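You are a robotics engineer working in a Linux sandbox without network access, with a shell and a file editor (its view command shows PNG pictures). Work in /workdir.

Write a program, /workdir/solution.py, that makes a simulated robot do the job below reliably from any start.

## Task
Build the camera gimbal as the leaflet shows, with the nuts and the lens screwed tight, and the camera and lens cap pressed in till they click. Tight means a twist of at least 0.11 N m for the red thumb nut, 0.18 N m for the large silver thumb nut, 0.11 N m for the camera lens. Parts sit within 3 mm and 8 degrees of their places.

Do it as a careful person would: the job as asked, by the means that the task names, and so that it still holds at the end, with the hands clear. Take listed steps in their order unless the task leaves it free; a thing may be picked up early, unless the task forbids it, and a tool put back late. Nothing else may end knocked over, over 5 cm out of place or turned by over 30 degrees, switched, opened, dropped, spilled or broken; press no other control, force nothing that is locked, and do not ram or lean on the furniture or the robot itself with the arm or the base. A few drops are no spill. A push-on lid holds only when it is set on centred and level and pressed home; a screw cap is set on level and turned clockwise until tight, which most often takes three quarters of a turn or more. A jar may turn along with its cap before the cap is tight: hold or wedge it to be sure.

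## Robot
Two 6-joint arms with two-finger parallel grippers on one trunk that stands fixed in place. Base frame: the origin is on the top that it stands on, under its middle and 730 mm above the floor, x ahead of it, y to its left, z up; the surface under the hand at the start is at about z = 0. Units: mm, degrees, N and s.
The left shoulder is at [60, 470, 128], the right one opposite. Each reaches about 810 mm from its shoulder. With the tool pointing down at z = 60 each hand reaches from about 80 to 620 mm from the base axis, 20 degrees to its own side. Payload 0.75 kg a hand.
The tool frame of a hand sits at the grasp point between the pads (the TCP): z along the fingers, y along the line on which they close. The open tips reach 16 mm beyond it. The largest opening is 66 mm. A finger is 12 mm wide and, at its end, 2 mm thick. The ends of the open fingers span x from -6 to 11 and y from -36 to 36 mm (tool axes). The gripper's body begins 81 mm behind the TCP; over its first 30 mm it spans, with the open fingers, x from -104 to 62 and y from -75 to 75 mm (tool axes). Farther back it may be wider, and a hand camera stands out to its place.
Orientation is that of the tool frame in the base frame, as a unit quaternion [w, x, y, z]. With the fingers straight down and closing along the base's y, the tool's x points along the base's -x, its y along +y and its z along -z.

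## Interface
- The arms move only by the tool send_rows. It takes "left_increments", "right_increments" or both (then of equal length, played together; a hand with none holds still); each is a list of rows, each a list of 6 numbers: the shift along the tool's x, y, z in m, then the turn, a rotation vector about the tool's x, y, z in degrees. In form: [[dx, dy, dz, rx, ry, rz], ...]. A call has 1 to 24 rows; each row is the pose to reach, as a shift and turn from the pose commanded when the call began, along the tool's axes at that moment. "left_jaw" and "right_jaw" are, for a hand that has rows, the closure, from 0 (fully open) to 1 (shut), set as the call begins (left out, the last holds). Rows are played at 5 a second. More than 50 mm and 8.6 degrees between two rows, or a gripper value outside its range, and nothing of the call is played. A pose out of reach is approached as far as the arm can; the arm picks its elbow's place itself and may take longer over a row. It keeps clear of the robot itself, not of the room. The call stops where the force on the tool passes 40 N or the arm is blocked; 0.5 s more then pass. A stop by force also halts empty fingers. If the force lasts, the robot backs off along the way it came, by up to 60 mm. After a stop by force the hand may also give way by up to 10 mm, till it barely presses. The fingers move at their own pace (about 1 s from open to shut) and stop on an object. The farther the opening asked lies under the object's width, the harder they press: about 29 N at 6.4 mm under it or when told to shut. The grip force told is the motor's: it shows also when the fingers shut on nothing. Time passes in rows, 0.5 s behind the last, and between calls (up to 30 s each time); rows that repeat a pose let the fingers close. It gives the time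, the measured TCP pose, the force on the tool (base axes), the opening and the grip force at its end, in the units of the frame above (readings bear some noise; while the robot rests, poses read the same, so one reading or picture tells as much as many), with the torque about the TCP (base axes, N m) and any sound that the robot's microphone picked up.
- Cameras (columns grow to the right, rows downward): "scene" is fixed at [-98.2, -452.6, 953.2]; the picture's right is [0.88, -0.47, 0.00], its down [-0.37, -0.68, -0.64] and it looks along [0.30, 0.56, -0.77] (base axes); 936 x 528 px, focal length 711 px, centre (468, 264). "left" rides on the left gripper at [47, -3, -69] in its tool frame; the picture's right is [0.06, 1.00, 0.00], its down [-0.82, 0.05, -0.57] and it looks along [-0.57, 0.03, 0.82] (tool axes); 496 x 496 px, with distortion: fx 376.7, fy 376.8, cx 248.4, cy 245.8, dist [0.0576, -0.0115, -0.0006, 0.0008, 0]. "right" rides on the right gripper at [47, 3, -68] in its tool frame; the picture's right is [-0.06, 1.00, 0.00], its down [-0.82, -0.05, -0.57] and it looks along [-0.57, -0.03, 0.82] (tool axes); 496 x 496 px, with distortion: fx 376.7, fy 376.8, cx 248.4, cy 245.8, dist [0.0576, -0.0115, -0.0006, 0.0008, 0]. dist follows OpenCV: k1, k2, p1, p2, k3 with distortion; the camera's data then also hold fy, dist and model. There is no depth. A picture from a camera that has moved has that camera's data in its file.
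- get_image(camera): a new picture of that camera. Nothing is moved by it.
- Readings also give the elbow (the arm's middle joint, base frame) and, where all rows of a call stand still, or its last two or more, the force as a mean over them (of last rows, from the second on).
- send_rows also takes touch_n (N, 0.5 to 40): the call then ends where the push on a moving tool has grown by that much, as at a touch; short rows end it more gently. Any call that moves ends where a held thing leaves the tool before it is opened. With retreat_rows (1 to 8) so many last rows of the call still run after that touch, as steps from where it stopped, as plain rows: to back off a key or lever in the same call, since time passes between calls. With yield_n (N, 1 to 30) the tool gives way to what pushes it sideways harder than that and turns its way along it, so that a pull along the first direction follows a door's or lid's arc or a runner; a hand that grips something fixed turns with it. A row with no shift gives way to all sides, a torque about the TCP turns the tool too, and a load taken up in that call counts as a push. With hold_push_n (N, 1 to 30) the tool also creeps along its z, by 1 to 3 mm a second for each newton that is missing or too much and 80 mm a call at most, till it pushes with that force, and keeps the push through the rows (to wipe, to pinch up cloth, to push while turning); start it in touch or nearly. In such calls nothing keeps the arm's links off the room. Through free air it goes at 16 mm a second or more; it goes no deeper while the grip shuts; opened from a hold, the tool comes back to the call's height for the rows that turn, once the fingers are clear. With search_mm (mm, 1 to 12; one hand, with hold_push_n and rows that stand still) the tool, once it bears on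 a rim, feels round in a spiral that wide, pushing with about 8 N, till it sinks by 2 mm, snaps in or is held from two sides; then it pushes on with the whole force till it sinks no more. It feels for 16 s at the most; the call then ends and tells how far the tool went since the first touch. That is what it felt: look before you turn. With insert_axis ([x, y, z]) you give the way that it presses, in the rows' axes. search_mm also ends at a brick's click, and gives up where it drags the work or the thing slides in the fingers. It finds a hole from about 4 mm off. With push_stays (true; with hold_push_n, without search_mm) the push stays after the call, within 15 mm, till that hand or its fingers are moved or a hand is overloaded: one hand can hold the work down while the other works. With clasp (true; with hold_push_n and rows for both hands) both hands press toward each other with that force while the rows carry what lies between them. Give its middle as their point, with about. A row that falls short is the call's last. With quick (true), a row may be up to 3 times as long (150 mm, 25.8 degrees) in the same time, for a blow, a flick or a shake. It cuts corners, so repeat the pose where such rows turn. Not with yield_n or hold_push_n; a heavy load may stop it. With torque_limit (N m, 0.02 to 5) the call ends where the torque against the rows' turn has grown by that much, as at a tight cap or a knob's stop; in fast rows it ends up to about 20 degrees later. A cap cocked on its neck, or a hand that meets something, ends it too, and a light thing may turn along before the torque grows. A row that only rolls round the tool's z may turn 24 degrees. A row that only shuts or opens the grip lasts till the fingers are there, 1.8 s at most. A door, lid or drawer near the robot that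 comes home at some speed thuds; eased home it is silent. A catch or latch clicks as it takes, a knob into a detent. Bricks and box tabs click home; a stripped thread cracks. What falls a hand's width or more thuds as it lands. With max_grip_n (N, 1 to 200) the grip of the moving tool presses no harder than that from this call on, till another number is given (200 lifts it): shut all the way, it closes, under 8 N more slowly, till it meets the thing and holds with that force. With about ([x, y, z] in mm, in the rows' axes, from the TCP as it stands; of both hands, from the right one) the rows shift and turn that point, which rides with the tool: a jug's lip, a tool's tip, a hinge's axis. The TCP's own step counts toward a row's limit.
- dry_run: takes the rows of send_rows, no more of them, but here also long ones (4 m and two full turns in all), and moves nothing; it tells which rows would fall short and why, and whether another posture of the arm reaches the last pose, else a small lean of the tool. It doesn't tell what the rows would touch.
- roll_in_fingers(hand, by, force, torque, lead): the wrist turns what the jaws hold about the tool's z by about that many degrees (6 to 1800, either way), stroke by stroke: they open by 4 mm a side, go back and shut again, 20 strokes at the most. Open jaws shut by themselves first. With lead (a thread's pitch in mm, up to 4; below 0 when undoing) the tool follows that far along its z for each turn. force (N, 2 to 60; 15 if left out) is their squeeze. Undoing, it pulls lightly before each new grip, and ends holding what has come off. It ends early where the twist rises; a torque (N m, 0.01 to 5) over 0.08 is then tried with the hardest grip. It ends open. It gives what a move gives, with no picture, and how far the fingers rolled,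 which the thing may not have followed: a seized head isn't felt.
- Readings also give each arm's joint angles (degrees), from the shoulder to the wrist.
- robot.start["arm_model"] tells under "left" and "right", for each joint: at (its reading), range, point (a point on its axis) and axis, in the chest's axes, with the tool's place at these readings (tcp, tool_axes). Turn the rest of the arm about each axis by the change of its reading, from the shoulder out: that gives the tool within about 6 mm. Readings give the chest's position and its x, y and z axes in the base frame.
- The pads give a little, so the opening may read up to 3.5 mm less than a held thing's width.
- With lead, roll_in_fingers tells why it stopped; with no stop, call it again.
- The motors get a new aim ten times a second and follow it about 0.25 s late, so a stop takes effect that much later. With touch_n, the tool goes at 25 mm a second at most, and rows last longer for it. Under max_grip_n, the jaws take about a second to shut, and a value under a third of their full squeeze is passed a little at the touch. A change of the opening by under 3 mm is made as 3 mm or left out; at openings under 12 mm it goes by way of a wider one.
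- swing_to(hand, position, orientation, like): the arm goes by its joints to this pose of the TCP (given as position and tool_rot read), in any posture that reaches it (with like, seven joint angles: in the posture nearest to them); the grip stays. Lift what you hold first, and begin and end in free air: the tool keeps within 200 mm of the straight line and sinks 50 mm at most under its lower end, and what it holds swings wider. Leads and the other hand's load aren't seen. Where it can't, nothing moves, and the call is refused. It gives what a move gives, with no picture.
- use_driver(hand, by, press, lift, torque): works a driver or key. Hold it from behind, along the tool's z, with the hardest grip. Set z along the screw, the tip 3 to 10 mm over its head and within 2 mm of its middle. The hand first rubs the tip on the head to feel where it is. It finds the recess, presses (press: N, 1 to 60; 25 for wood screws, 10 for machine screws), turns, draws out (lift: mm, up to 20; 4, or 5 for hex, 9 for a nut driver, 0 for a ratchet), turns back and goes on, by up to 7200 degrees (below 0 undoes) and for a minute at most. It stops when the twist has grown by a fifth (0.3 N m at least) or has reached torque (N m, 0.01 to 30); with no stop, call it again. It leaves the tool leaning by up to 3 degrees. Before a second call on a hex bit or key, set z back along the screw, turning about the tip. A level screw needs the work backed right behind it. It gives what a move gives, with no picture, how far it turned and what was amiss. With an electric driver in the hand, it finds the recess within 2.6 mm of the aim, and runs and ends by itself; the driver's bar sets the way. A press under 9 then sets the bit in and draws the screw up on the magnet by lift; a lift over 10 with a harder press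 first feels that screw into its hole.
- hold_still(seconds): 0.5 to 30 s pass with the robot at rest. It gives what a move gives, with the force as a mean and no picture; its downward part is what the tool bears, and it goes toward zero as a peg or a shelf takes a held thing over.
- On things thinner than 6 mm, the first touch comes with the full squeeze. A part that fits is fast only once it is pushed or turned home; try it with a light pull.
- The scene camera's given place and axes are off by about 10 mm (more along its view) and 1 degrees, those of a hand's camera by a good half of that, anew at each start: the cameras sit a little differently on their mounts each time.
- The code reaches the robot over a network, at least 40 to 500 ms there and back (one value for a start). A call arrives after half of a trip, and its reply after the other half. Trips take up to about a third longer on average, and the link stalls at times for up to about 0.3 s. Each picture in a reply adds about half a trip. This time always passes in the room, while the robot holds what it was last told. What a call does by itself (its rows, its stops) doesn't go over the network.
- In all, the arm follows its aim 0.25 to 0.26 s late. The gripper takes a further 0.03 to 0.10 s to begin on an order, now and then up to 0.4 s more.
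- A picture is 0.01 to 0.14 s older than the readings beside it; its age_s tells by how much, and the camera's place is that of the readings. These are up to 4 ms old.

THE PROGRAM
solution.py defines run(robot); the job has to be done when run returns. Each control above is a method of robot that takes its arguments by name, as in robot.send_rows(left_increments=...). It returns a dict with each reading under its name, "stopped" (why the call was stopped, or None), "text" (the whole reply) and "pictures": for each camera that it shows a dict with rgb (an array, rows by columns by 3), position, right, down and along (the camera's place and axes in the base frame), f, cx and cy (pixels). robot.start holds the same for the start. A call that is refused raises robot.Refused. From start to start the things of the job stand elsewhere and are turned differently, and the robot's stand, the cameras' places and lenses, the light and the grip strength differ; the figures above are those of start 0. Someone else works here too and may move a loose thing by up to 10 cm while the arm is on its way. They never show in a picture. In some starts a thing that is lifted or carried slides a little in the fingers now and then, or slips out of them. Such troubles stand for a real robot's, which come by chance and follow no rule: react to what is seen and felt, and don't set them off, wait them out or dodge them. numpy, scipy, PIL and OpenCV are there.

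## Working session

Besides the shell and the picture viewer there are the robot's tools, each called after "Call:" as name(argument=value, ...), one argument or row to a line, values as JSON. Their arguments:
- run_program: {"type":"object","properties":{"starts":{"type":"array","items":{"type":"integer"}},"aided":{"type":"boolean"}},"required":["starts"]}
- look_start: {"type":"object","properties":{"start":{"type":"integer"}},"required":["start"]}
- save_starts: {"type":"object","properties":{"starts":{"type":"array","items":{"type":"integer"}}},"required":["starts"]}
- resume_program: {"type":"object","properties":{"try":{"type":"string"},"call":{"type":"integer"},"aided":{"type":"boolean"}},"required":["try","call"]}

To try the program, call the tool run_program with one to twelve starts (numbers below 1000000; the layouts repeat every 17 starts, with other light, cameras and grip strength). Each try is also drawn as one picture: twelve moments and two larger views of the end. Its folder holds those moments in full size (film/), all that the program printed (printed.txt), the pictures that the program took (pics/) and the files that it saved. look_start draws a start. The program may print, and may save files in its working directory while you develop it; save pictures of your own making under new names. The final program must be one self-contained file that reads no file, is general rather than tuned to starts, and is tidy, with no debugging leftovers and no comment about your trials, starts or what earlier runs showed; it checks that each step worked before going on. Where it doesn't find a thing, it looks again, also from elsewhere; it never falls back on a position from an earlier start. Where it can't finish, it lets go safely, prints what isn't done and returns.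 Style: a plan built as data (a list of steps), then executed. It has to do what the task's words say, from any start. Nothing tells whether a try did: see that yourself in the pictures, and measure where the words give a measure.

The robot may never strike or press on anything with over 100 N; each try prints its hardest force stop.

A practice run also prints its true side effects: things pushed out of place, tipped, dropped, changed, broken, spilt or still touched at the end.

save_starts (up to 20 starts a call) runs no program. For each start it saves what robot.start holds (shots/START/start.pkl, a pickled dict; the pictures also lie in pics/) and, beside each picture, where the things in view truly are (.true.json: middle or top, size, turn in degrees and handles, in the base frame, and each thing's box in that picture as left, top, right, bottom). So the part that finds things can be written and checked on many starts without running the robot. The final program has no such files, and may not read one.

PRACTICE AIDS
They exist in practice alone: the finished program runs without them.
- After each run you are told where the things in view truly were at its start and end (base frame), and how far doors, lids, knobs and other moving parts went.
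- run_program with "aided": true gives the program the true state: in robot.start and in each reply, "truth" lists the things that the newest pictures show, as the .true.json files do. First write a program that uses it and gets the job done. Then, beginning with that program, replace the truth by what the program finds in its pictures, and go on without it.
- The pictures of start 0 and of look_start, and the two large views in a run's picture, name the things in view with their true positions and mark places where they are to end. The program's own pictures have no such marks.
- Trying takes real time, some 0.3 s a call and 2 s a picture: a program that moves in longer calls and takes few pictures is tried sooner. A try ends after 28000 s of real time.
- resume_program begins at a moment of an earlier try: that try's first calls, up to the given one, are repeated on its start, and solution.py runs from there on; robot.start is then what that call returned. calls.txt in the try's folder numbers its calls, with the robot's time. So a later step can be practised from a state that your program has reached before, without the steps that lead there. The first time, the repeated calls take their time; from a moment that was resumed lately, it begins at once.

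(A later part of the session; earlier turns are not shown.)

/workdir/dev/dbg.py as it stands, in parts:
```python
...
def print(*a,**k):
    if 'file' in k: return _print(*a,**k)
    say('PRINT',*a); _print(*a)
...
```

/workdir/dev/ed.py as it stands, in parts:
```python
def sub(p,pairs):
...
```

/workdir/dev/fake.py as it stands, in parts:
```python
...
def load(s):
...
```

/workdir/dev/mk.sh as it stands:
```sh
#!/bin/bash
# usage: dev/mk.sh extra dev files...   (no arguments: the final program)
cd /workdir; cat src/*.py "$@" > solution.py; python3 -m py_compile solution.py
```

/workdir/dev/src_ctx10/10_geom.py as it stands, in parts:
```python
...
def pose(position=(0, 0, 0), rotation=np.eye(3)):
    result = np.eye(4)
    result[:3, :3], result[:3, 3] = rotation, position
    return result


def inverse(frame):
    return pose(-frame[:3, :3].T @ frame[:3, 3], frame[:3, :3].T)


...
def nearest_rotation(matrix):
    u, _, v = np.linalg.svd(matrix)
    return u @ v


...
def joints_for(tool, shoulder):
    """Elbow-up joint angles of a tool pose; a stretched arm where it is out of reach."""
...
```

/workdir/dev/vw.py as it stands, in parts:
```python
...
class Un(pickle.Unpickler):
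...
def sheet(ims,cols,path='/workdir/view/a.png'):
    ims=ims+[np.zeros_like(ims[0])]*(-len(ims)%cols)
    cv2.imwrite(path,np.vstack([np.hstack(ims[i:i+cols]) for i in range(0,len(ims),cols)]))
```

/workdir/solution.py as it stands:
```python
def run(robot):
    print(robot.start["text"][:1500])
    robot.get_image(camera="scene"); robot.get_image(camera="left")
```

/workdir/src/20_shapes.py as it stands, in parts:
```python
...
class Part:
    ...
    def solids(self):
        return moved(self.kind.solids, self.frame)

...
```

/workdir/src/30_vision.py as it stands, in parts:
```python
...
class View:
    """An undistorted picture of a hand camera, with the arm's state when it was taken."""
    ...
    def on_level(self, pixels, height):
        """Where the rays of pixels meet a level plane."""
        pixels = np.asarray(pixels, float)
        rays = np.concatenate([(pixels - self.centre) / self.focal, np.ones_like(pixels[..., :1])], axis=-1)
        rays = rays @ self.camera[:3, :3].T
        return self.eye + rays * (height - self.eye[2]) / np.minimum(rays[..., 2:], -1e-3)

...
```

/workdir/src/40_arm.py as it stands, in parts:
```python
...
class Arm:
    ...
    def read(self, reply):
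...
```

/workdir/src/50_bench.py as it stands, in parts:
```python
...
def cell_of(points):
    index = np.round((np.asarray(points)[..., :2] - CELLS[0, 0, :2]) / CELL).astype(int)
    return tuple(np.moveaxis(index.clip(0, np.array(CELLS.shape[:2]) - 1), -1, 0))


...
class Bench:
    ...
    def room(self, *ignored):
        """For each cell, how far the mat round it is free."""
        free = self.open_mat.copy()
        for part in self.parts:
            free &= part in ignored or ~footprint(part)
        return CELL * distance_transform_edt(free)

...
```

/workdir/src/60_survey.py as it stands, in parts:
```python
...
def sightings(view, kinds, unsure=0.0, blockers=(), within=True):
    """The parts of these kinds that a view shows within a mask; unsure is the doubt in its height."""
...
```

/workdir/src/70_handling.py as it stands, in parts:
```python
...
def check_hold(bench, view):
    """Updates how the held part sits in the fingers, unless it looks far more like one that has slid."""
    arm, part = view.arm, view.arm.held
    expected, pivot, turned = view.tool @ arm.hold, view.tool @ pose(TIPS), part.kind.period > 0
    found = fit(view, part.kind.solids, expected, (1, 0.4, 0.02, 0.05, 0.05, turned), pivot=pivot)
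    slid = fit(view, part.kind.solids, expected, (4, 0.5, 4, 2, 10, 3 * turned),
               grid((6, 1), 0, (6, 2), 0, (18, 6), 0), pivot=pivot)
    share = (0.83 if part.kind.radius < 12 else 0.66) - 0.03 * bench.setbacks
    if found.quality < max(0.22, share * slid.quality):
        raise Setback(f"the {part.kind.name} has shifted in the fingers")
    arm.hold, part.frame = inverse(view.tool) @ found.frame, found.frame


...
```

```bash
cd /workdir && python3 - <<'E'
import sys; sys.path.insert(0,'dev')
from ed import sub
sub('src/70_handling.py',[('else 0.66) - 0.03 * bench.setbacks','else 0.66) * 0.9**bench.setbacks')])
E
cat > dev/rp.py <<'E'
# views from a run's own pictures, with the calibration of another run of the same start
from vw import *
import json
from PIL import Image
def bench_of(run):
    f=min(glob.glob(f'/workdir/runs/{run}/ck/*.pkl'),key=lambda p:int(os.path.basename(p)[:-4])); return Un(open(f,'rb')).load()[1]
def view_of(b,png,opening=66):
    d=json.load(open(png[:-4]+'.json')); d=d.get('camera',d) if 'position' not in d else d
    arm=b.arms[0 if 'left' in png else 1]
    cam=pose(d['position'],nearest_rotation(np.array([d['right'],d['down'],d['along']]).T))
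    arm.joints=joints_for(cam@inverse(pose([47,-3*arm.sign,-68.5],arm.camera_turn)),arm.shoulder); arm.opening=opening; arm.held=None
    return View(arm,dict(d,rgb=np.array(Image.open(png).convert('RGB'))))
E
cat > dev/t51.py <<'E'
import sys,time; sys.path.insert(0,'dev')
from rp import *
b=bench_of('055_start101'); b.parts=[p for p in b.parts if p.kind is not FLOAT]
known=[s for p in b.parts for s in p.solids()]; ims=[]
for n in (259,263,267,272,276,280,285,305,329,554,558):
    v=view_of(b,f'runs/054_start101/pics/{n}_left.png'); out=[]
    for lim in (None,0,6):
        m=True if lim is None else b.room(*b.parts)[cell_of(v.on_level(np.indices(v.size).T,0))]>lim
        t=time.time(); S=sightings(v,FLOAT.postures,blockers=known,within=m)
        out.append([(s.kind.askew,'%.2f'%s.quality,s.frame[:2,3].round().tolist()) for s in S])
    print(n,*out,'%.1fs'%(time.time()-t))
    im=(255*(v.rgb[:,:,::-1]/255.)**.7).astype(np.uint8); im[~m]//=2; ims.append(cv2.resize(im,(370,370)))
sheet(ims[:8],4)
E
python3 dev/t51.py
```

```text
259 [] [(False, '0.62', [468.0, 282.0])] [(False, '0.64', [468.0, 282.0])] 5.8s
263 [] [(False, '0.58', [469.0, 282.0])] [(False, '0.58', [469.0, 282.0])] 4.8s
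267 [] [(False, '0.56', [469.0, 281.0])] [(False, '0.58', [469.0, 281.0])] 4.8s
272 [] [(False, '0.58', [470.0, 282.0])] [(False, '0.59', [470.0, 282.0])] 5.9s
276 [] [(False, '0.59', [469.0, 282.0])] [(False, '0.59', [469.0, 282.0])] 6.0s
280 [] [] [(False, '0.57', [469.0, 282.0])] 11.6s
285 [] [] [] 3.2s
305 [] [] [] 4.5s
329 [] [] [] 3.7s
554 [] [] [(False, '0.58', [469.0, 282.0])] 15.4s
558 [] [(False, '0.60', [469.0, 282.0])] [(False, '0.60', [469.0, 282.0])] 10.9s
```

```bash
cd /workdir && dev/mk.sh && wc -l solution.py && awk 'length>120' src/*.py | head && python3 -c "import ast;ast.parse(open('solution.py').read());print('ok')" && cp solution.py dev/final_v2.py
```

```text
1925 solution.py
ok
```

```bash
cd /workdir && sed -n 1,520p solution.py
```

```text
"""Builds the camera gimbal of the leaflet.

Both hand cameras survey the table, which also calibrates the arms. The left hand then builds the
gimbal step by step (see make_plan), while the right one passes it the parts that lie out of its
reach. Every step checks its result, and is begun afresh if a part has moved, slipped or fallen.
"""

import contextlib
import copy
import itertools
import math
from collections import namedtuple
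from functools import cached_property

import cv2
import numpy as np
from scipy.ndimage import binary_erosion, binary_opening, distance_transform_edt, gaussian_filter1d
from scipy.spatial import ConvexHull
from scipy.spatial.transform import Rotation

# ---------------------------------------------------------------- geometry
# Millimetres and degrees throughout; a pose is a 4x4 matrix.

def turn(vector):
    """Rotation matrix of a rotation vector."""
    return cv2.Rodrigues(np.radians(np.asarray(vector, float)))[0]


def turn_vector(rotation):
    return Rotation.from_matrix(rotation).as_rotvec(degrees=True)


def rot_y(angle):
    c, s = math.cos(math.radians(angle)), math.sin(math.radians(angle))
    return np.array([[c, 0, s], [0, 1, 0], [-s, 0, c]])


def rot_z(angle):
    c, s = math.cos(math.radians(angle)), math.sin(math.radians(angle))
    return np.array([[c, -s, 0], [s, c, 0], [0, 0, 1]])


def pose(position=(0, 0, 0), rotation=np.eye(3)):
    result = np.eye(4)
    result[:3, :3], result[:3, 3] = rotation, position
    return result


def inverse(frame):
    return pose(-frame[:3, :3].T @ frame[:3, 3], frame[:3, :3].T)


def apply(frame, points):
    return np.asarray(points, float) @ frame[:3, :3].T + frame[:3, 3]


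def nudge(step):
    """Pose of a shift followed by a rotation vector."""
    return pose(step[:3], turn(step[3:]))


def difference(a, b):
    """The step that leads from pose a to pose b, along a's axes."""
    between = inverse(a) @ b
    return np.r_[between[:3, 3], turn_vector(between[:3, :3])]


def unwound(steps):
    """The same steps, with turns that go on smoothly beyond half a turn."""
    last = np.zeros(3)
    for step in steps:
        turns = step[3:], step[3:] * (1 - 360 / max(np.linalg.norm(step[3:]), 1))
        last = min(turns, key=lambda each: np.linalg.norm(each - last))
        yield np.r_[step[:3], last]


def raised(frame, height):
    return pose((0, 0, height)) @ frame


def yaw_of(frame):
    return math.degrees(math.atan2(frame[1, 0], frame[0, 0]))


def standing(frame, level=0.0):
    return pose((*frame[:2, 3], level), rot_z(yaw_of(frame)))


def distances(points, centre):
    """How far points lie from a centre, seen from above."""
    return np.linalg.norm((points - centre)[..., :2], axis=-1)


def nearest_rotation(matrix):
    u, _, v = np.linalg.svd(matrix)
    return u @ v


def tool_rotation(yaw, lean=0.0):
    """Fingers down, the hand camera looking toward yaw; lean swings the tips that way too."""
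    return rot_z(yaw) @ rot_y(180 - lean)


# ---------------------------------------------------------------- kinematics

UPPER_ARM = np.array([60.0, 0.0, 300.0])
FOREARM = 300.0
HAND = 199.8


def forward(joints, shoulder):
    upper = rot_z(joints[0]) @ rot_y(joints[1])
    fore = upper @ rot_y(joints[2])
    tool = fore @ rot_z(joints[3]) @ rot_y(joints[4]) @ rot_z(joints[5])
    return pose(shoulder + upper @ UPPER_ARM + FOREARM * fore[:, 2] + HAND * tool[:, 2], tool)


def wrist_of(tool):
    return tool[:3, 3] - HAND * tool[:3, 2]


def joints_for(tool, shoulder):
    """Elbow-up joint angles of a tool pose; a stretched arm where it is out of reach."""
    wrist = wrist_of(tool) - shoulder
    span, upper = np.linalg.norm(wrist), np.linalg.norm(UPPER_ARM)
    crank = math.atan2(UPPER_ARM[0], UPPER_ARM[2])
    at_shoulder = math.acos(min(1.0, (upper**2 + span**2 - FOREARM**2) / (2 * upper * span)))
    at_elbow = math.acos(max(-1.0, (upper**2 + FOREARM**2 - span**2) / (2 * upper * FOREARM)))
    arm = np.degrees([math.atan2(wrist[1], wrist[0]),
                      math.atan2(math.hypot(*wrist[:2]), wrist[2]) - at_shoulder - crank,
                      math.pi - at_elbow + crank])
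    rest = (rot_z(arm[0]) @ rot_y(arm[1] + arm[2])).T @ tool[:3, :3]
    return np.r_[arm, np.degrees([math.atan2(rest[1, 2], rest[0, 2]), math.acos(min(1.0, rest[2, 2])),
                                  math.atan2(rest[2, 1], -rest[2, 0])])]


# ---------------------------------------------------------------- shapes

BOTH = (1, -1)


class Solid:
    """A convex body: its corners, its face planes and samples along its edges."""

    flat = False

    def __init__(self, corners, spacing=2.0):
        hull = ConvexHull(corners)
        self.corners = corners[hull.vertices]
        self.planes = np.unique(hull.equations.round(6), axis=0)
        face, k = np.nonzero(hull.neighbors > np.arange(len(hull.neighbors))[:, None])
        sides = np.stack([hull.equations[face], hull.equations[hull.neighbors[face, k]]], axis=1)
        bend = (sides[:, 0, :3] * sides[:, 1, :3]).sum(axis=1)
        start = corners[hull.simplices[face, (k + 1) % 3]]
        along = corners[hull.simplices[face, (k + 2) % 3]] - start
        length = np.linalg.norm(along, axis=1)
        counts = np.maximum(1, np.round(length / spacing)).astype(int) * ((bend < 0.9999) & (length > 0.3))
        edge = np.repeat(np.arange(len(counts)), counts)
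        share = np.concatenate([(np.arange(n) + 0.5) / n for n in counts if n])
        self.samples = start[edge] + share[:, None] * along[edge]
        self.tangents = along[edge] / length[edge, None]
        self.sides, self.sharp = sides[edge], bend[edge] < 0.6

    def moved(self, frame):
        other, back = copy.copy(self), inverse(frame)
        other.corners, other.samples = apply(frame, self.corners), apply(frame, self.samples)
        other.tangents = self.tangents @ frame[:3, :3].T
        other.planes, other.sides = self.planes @ back, self.sides @ back
        return other

    def outline(self, eye):
        """Which edge samples lie on the silhouette or on a crease that faces the eye."""
        front = self.sides[..., :3] @ eye + self.sides[..., 3] > 0
        return (front[:, 0] != front[:, 1]) | (front[:, 0] & self.sharp)

    def distance(self, points):
        """How far points lie outside, at least."""
        return (points @ self.planes[:, :3].T + self.planes[:, 3]).max(axis=1)

    def hides(self, points, eye, margin):
        near = points @ self.planes[:, :3].T + self.planes[:, 3] - margin
        far = self.planes[:, :3] @ eye + self.planes[:, 3] - margin
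        with np.errstate(divide="ignore", invalid="ignore"):
            crossing = near / (near - far)
        enters = np.where(far < near, crossing, 0).max(axis=1).clip(0, None)
        return enters < np.where(far > near, crossing, 1).min(axis=1).clip(None, 1)


def moved(solids, frame):
    return [solid.moved(frame) for solid in solids]


def corners_of(x, y, z):
    return np.array(list(itertools.product(x, y, z)), float)


def box(x, y, z):
    return Solid(corners_of(x, y, z))


def plate(x, y, z):
    """A box so thin that its creases can't be told from its silhouette."""
    solid = box(x, y, z)
    solid.sharp[:], solid.flat = False, True
    return solid


def lathe(profile, at=(0, 0), facets=32):
    """A round body from its (radius, height) profile."""
    angles = np.arange(facets) * 2 * np.pi / facets
    return Solid(np.array([(at[0] + radius * math.cos(a), at[1] + radius * math.sin(a), z)
                           for radius, z in profile for a in angles]))


def disc(radius, z, at=(0, 0)):
    """A hole or a glass, as it shows in a top face."""
    return lathe([(radius, z), (radius, z + 0.02)], at, 20)


def ring(radius, height, bore, bore_below):
    return [lathe([(radius, 0), (radius, height)]), disc(bore, height), disc(bore_below, -0.02)]


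def nut(radius, height, bore, collar):
    return [lathe([(radius, 3.3), (radius, height)]), lathe([(collar, 0), (collar, 3.3)]),
            disc(bore, height), disc(bore, -0.02)]


def damper(height, belt, bore):
    return [lathe([(7.55, 0), (9.2, belt), (9.2, height - belt), (7.55, height)]),
            disc(bore, height), disc(bore, -0.02)]


# Where the fingertips take a part: their middle, the width between them and the hand's
# yaws (None: any), all in the part's frame, and the squeeze in N.
Grip = namedtuple("Grip", "tips width yaws force")
FULL_SQUEEZE = 200


class Kind:
    """A kind of part, standing on its foot at the origin.

    tint is its mean colour against the mat's, period the turn about z after which it looks the
    same (0: round), and face what of it stands out from the mat, if the rest is a mirror. It can
    be fitted when held by one of its grips; the spare ones serve only to move it. Each posture
    that it may fall into is a kind of its own, whose fit to a picture is weighed against its clarity.
    """

    def __init__(self, name, tint, period, grips, solids, face=None, spare=()):
        self.name, self.tint, self.period, self.grips, self.solids = name, tint, period, grips, solids
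        self.face, self.spare = face or solids, list(spare)
        self.upright, self.postures, self.twin, self.clarity, self.askew = self, [self], None, 1.0, False
        self.hull = Solid(np.concatenate([solid.corners for solid in solids]))
        self.height, self.radius = self.hull.corners[:, 2].max(), np.hypot(*self.hull.corners[:, :2].T).max()
        points = np.concatenate([solid.samples for solid in solids])
        self.cloud = points[np.unique(np.round(points / 4), axis=0, return_index=True)[1]]


STUDS = [(46 * a, 36 * b) for a in BOTH for b in BOTH]
DIAGONAL = math.degrees(math.atan2(36, 46))


def stud(at, foot):
    return lathe([(2.5, foot), (2.5, 46.4), (2, 47)], at, 12)


BASE = Kind("mounting plate", (0.26, 0.18, -0.7), 180,
            [Grip((x, y, 20), 5, [DIAGONAL * np.sign(x * y) + 90 * s for s in BOTH], 29) for x, y in STUDS],
            [plate((-62, 62), (-50, 50), (0, 6))] + [stud(at, 6) for at in STUDS])
BLUE = Kind("blue damper", (-0.35, 0.62, -0.75), 0, [Grip((0, 0, 3), 18.4, None, 14)], damper(16, 5, 3.2))
WHITE = Kind("white damper", (0.28, 0.07, 0), 0, [Grip((0, 0, 2.5), 18.4, None, 14)], damper(12, 3.5, 3))
FLOAT = Kind("floating plate", (0.3, 0.15, -0.95), 180, [Grip((0, 0, 12), 15, [90, 270], 29)],
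             [plate((-56, 56), (-46, 46), (0, 4)), lathe([(7.5, 4), (7.5, 23.5)]), box((-5, 5), (-5, 5), (23.5, 29.5)),
              lathe([(4, 29.5), (4, 39), (3, 40)], facets=16)] + [disc(3.1, 4, at) for at in STUDS],
             spare=[Grip((0, 0, 12), 15, None, 29)])
RED = Kind("red thumb nut", (1.05, 0, -0.95), 0, [Grip((0, 0, 2.5), 20, None, FULL_SQUEEZE)], nut(10, 12, 2.8, 5.8))
MOTOR = Kind("pan motor", (0.48, -0.66, -0.35), 0, [Grip((0, 0, 6), 42, None, 29)], ring(21, 20, 7.8, 7.8))
YOKE = Kind("yoke", (0.12, 0.33, -0.75), 180, [Grip((43 * a, 0, 34), 10, [90, 270], 29) for a in BOTH],
            [box((-48, 48), (-14, 14), (0, 6)), box((-5.3, 5.3), (-5.3, 5.3), (6, 6.02))]
            + [box((38 * a, 48 * a), (-14, 14), (6, 50)) for a in BOTH]
            + [box((38 * a, 48 * a), (8.5 * b, 14 * b), (50, 66)) for a in BOTH for b in BOTH],
            spare=[Grip((0, 0, 2), 28, [0, 180], 29)])
SILVER = Kind("silver thumb nut", (0.26, 0.13, -0.05), 0, [Grip((0, 0, 2.5), 26, None, FULL_SQUEEZE)],
              nut(13, 13, 4.3, 7.8), [lathe([(13, 10), (13, 13)])])
CAMERA = Kind("camera", (0.28, 0.12, -0.25), 180, [Grip((0, 0, 18), 44, [0, 180], 29)],
              [Solid(np.r_[corners_of((-28, 28), (-20.5, 20.5), (1.5, 36.5)),
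                           corners_of((-26.5, 26.5), (-22, 22), (1.5, 36.5)),
                           corners_of((-26.5, 26.5), (-20.5, 20.5), (0, 38))]),
               lathe([(12, 38), (12, 42.8), (10.8, 44)]), disc(9.3, 44)]
              + [box((28 * a, 48 * a), (-8, 8), (20, 36)) for a in BOTH],
              spare=[Grip((0, 0, 39.5), 24, None, 29)])
LENS = Kind("lens", (0.18, 0.18, -1.15), 0, [Grip((0, 0, 11), 36, None, 29)], ring(18, 30, 14.7, 12.4))
CAP = Kind("lens cap", (0.82, -0.55, -0.3), 0, [Grip((0, 0, 2.5), 42.8, None, 25)],
           [lathe([(21.4, 0), (21.4, 10)]), disc(18.5, -0.02)])
KIT = {BASE: 1, BLUE: 4, FLOAT: 1, WHITE: 4, RED: 4, MOTOR: 1, YOKE: 1, SILVER: 1, CAMERA: 1, LENS: 1, CAP: 1}

TURNING_LEAN = 42


def laid_down(kind, rotation):
    """The pose in which a part that is turned so rests on the table at the origin."""
    corners = kind.hull.corners @ rotation.T
    return pose(-(corners.min(axis=0) + corners.max(axis=0) * [1, 1, 0]) / [2, 2, 1], rotation)


def toppled(kind, period, grips, tint=None, yaw=0, clarity=0.73):
    """Adds the posture that a kind has when it has fallen over toward x.

    The hand undoes that fall by changing its lean; tumble is the frame that then gets put on the table.
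    """
    rotation = rot_y(90) @ rot_z(yaw)
    spare = [grip._replace(yaws=[180]) for grip in grips if period == 360]
    solids = moved(kind.solids, laid_down(kind, rotation))
    other = Kind(kind.name, tint or kind.tint, period, grips, solids, spare=spare)
    other.upright, other.righted, other.clarity = kind.upright, kind, clarity
    other.tumble = inverse(laid_down(other, rotation.T @ rot_y(90 - 2 * TURNING_LEAN)))
    kind.upright.postures.append(other)
    return other


def on_its_side(kind, period):
    grip = kind.grips[0]
    return toppled(kind, period, [grip._replace(tips=(0, 0, kind.radius - 4.5), yaws=list(range(0, 360, period)))])


def one_way(kind, tint_below=None):
    """Adds the postures of a round part whose ends differ; a posture's twin has the ends swapped."""
    side = on_its_side(kind, 360)
    kind.twin = toppled(side, 0, kind.grips, tint_below, clarity=1.15)
    kind.twin.twin, side.twin = kind, side


def propped(kind):
    """Adds the posture of a part that has fallen onto some small thing, and that stands again once it is moved."""
    other = Kind(kind.name, kind.tint, kind.period, [], kind.solids, spare=kind.grips + kind.spare)
    other.upright, other.askew, other.clarity = kind, True, 1.25
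    kind.postures.append(other)


for broad in (BASE, FLOAT, MOTOR, YOKE, CAMERA, CAP):
    propped(broad)
on_its_side(BLUE, 180)
on_its_side(WHITE, 180)
one_way(RED)
one_way(SILVER)
one_way(MOTOR, (0.3, 0.05, 0))
one_way(LENS, (0.28, 0.11, -1.5))
one_way(CAP)
toppled(YOKE, 360, [Grip((-5, 43 * a, 9.5), 10, [0], 29) for a in BOTH], yaw=90)
toppled(CAMERA, 360, [Grip((-12, 0, 31), 56, [0], 29)], yaw=90, clarity=1.15)

# The hand, in the tool frame.
TIPS = np.array([3.1, 0.0, 16.1])
FULL_OPENING = 66.0
FINGER = np.array([[-1.8, 0, 16.1], [8.1, 0, 16.1], [8.1, 1.7, 16.1], [-1.8, 1.7, 16.1],
                   [-33.4, 8.7, -70], [25, 8.7, -70], [25, 40, -70], [-33.4, 40, -70]])
FINGERS = [Solid(FINGER * [1, side, 1]) for side in BOTH]
FINGER_EDGES = np.array([[[-18.7, 4.65, -30], [-1.8, 0, 16.1]], [[-1.8, 0, 16.1], [8.1, 0, 16.1]],
                         [[8.1, 1.7, 16.1], [14.2, 15.6, -15]]])
HOUSING = [box((-104, 62), (-75, 75), (-200, -81)), box((28, 75), (-26, 26), (-110, -55))]


def fingers(opening):
    return [finger.moved(pose((0, side * opening / 2, 0))) for finger, side in zip(FINGERS, BOTH)]


class Part:
    """A part and where it is."""

    def __init__(self, kind, frame):
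        self.kind, self.frame = kind, frame

    @property
    def middle(self):
        return apply(self.frame, (0, 0, self.kind.height / 2))

    def solids(self):
        return moved(self.kind.solids, self.frame)

    def overlaps(self, other):
        return abs(self.frame[2, 3] - other.frame[2, 3]) < 3 and any(
            a.kind.hull.distance(apply(inverse(a.frame) @ b.frame, [(0, 0, 2)]))[0] < 3
            for a, b in ((self, other), (other, self)))


# ---------------------------------------------------------------- pictures

def chroma(rgb):
    """Log red and log blue against green, which shadows leave alone, and log green."""
    light = np.log(cv2.GaussianBlur(rgb.astype(np.float32), (0, 0), 0.7) + 6)
    return light[..., 0] - light[..., 1], light[..., 2] - light[..., 1], light[..., 1]


def mat_colour(pictures):
    """The commonest hue among the well-lit pixels."""
    rgb = np.concatenate([picture[::4, ::4] for picture in pictures])
    red, blue, green = chroma(rgb)
    lit = green > np.percentile(green, 40)
    counts, reds, blues = np.histogram2d(red[lit], blue[lit], bins=50, range=[[-1.5, 0.5], [-1, 1]])
    i, j = np.unravel_index(cv2.GaussianBlur(counts, (0, 0), 1.0).argmax(), counts.shape)
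    return np.median(rgb[lit & (abs(red - reds[i] - 0.02) < 0.12) & (abs(blue - blues[j] - 0.02) < 0.12)], axis=0)


def grown(mask, reach):
    return cv2.dilate(mask.astype(np.uint8), np.ones((2 * reach + 1,) * 2, np.uint8)) > 0


class View:
    """An undistorted picture of a hand camera, with the arm's state when it was taken."""

    def __init__(self, arm, picture):
        self.arm, self.joints, self.opening = arm, arm.joints, arm.opening
        self.load = moved(arm.held.kind.solids, arm.tool @ arm.hold) if arm.held else []
        self.focal = np.array([picture["f"], picture["fy"]])
        self.centre = np.array([picture["cx"], picture["cy"]])
        lens = np.array([[self.focal[0], 0, self.centre[0]], [0, self.focal[1], self.centre[1]], [0, 0, 1]])
        self.size = np.array(picture["rgb"].shape[1::-1])
        maps = cv2.initUndistortRectifyMap(lens, np.array(picture["dist"], float), None, lens,
                                           tuple(map(int, self.size)), cv2.CV_32FC1)
        self.rgb = cv2.remap(np.asarray(picture["rgb"], np.uint8), *maps, cv2.INTER_CUBIC,
                             borderMode=cv2.BORDER_REPLICATE)
        self.valid = (maps[0] > 2) & (maps[0] < self.size[0] - 3) & (maps[1] > 2) & (maps[1] < self.size[1] - 3)
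        self.locate()

    def locate(self, level=0.0):
        """Places the camera by the arm's present calibration, with heights counted from a level."""
        self.tool = raised(self.arm.tool_at(self.joints), -level)
        self.camera = self.tool @ self.arm.mount
        self.eye = self.camera[:3, 3]

    def project(self, points):
        local = (points - self.eye) @ self.camera[:3, :3]
        return self.centre + self.focal * local[..., :2] / np.maximum(local[..., 2:], 1.0)

    def on_level(self, pixels, height):
        """Where the rays of pixels meet a level plane."""
        pixels = np.asarray(pixels, float)
        rays = np.concatenate([(pixels - self.centre) / self.focal, np.ones_like(pixels[..., :1])], axis=-1)
        rays = rays @ self.camera[:3, :3].T
        return self.eye + rays * (height - self.eye[2]) / np.minimum(rays[..., 2:], -1e-3)

    def lookup(self, image, pixels):
        """An image's values at pixels; nothing beyond the picture."""
        u, v = np.moveaxis(np.round(pixels).clip(0, self.size - 1).astype(int), -1, 0)
        return image[v, u] * self.valid[v, u]

    def fingers(self):
        return moved(fingers(self.opening), self.tool)

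    def silhouette(self, solids, frame=np.eye(4)):
        mask = np.zeros(self.valid.shape, np.uint8)
        for solid in solids:
            points = apply(frame, solid.samples)
            points = points[(points - self.eye) @ self.camera[:3, 2] > 5]
            if len(points) > 2:
                outline = cv2.convexHull(np.round(self.project(points) * 8).astype(np.int32))
                cv2.fillConvexPoly(mask, outline, 1, shift=3)
        return mask.astype(bool)

    def free(self, blockers=()):
        """The pixels that neither the fingers nor the blockers cover."""
        return self.valid & ~grown(self.silhouette(self.fingers() + list(blockers)), 4)

    @cached_property
    def tints(self):
        """The picture's chroma against the mat's."""
        mat = np.log(self.arm.mat + 6)
        red, blue, green = chroma(self.rgb)
        return np.dstack([red - (mat[0] - mat[1]), blue - (mat[2] - mat[1]), green - mat[1]]).astype(np.float32)

    @cached_property
    def bare(self):
        """The pixels that show the mat."""
        red, blue, green = np.moveaxis(self.tints, 2, 0)
        bare = (red < 0.14) & (blue < 0.2) & (blue > -0.3)
        lit = bare & (green > -0.8)
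        return bare & (green > (np.median(green[lit]) if lit.any() else 0) - 0.8)

    @cached_property
    def contrast(self):
        """Colour channels in which a shadow on the mat makes only a weak edge."""
        hue = self.arm.mat / np.linalg.norm(self.arm.mat)
        light = self.rgb @ hue
        return np.dstack([self.rgb - light[..., None] * hue, 0.2 * light]).astype(np.float32)

    @cached_property
    def grain(self):
        """For each pixel, the doubled direction of its edge as a complex number, up to 1 for a clear edge."""
        smooth = cv2.GaussianBlur(self.contrast, (0, 0), 1.0)
        slope = cv2.Sobel(smooth, -1, 1, 0, scale=1 / 8) + 1j * cv2.Sobel(smooth, -1, 0, 1, scale=1 / 8)
        doubled = (slope**2).sum(axis=2) / ((abs(slope)**2).sum(axis=2) + 1.5)
        return cv2.GaussianBlur(doubled.real, (0, 0), 1.0) + 1j * cv2.GaussianBlur(doubled.imag, (0, 0), 1.0)

    def forget(self):
        for name in ("tints", "contrast", "grain"):
            self.__dict__.pop(name, None)

    def normals(self, points, tangents):
        along = self.project(points + 0.1 * tangents) - self.project(points)
        return along[..., ::-1] * [1, -1] / np.maximum(np.linalg.norm(along, axis=-1, keepdims=True), 1e-9)

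    def agreement(self, points, tangents):
        """For each edge sample, how clearly the picture shows an edge there that runs its way."""
        normals = self.normals(points, tangents)
        return (self.lookup(self.grain, self.project(points)) * (normals[..., 0] - 1j * normals[..., 1])**2).real

    def edges(self, pixels, normals, span):
        """How far along its normal the nearest clear edge lies from each pixel, and its strength."""
        steps = np.arange(-span - 2, span + 2.01, 0.5)
        across = np.array([-1.5, -0.5, 0.5, 1.5])[:, None] * (normals[:, None, None, ::-1] * [-1, 1])
        probes = pixels[:, None, None] + steps[:, None, None] * normals[:, None, None] + across
        probes = probes.reshape(len(pixels), -1, 2).astype(np.float32)
        profile = cv2.remap(self.contrast, probes, None, cv2.INTER_LINEAR, borderMode=cv2.BORDER_REPLICATE)
        profile = profile.reshape(len(pixels), len(steps), 4, -1).mean(axis=2)
        slope = 2 * np.linalg.norm(gaussian_filter1d(profile, 1.5, axis=1, order=1, mode="nearest"), axis=2)
        before, at, after, steps = slope[:, :-2], slope[:, 1:-1], slope[:, 2:], steps[1:-1]
        peaks = (at > before) & (at >= after) & (abs(steps) <= span)
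        merit = peaks * (np.minimum(at, 6) * np.exp(-(steps / span)**2) + 0.01 * at)
        best = np.arange(len(pixels)), merit.argmax(axis=1)
        bulge = np.minimum(before[best] - 2 * at[best] + after[best], -1e-6)
```

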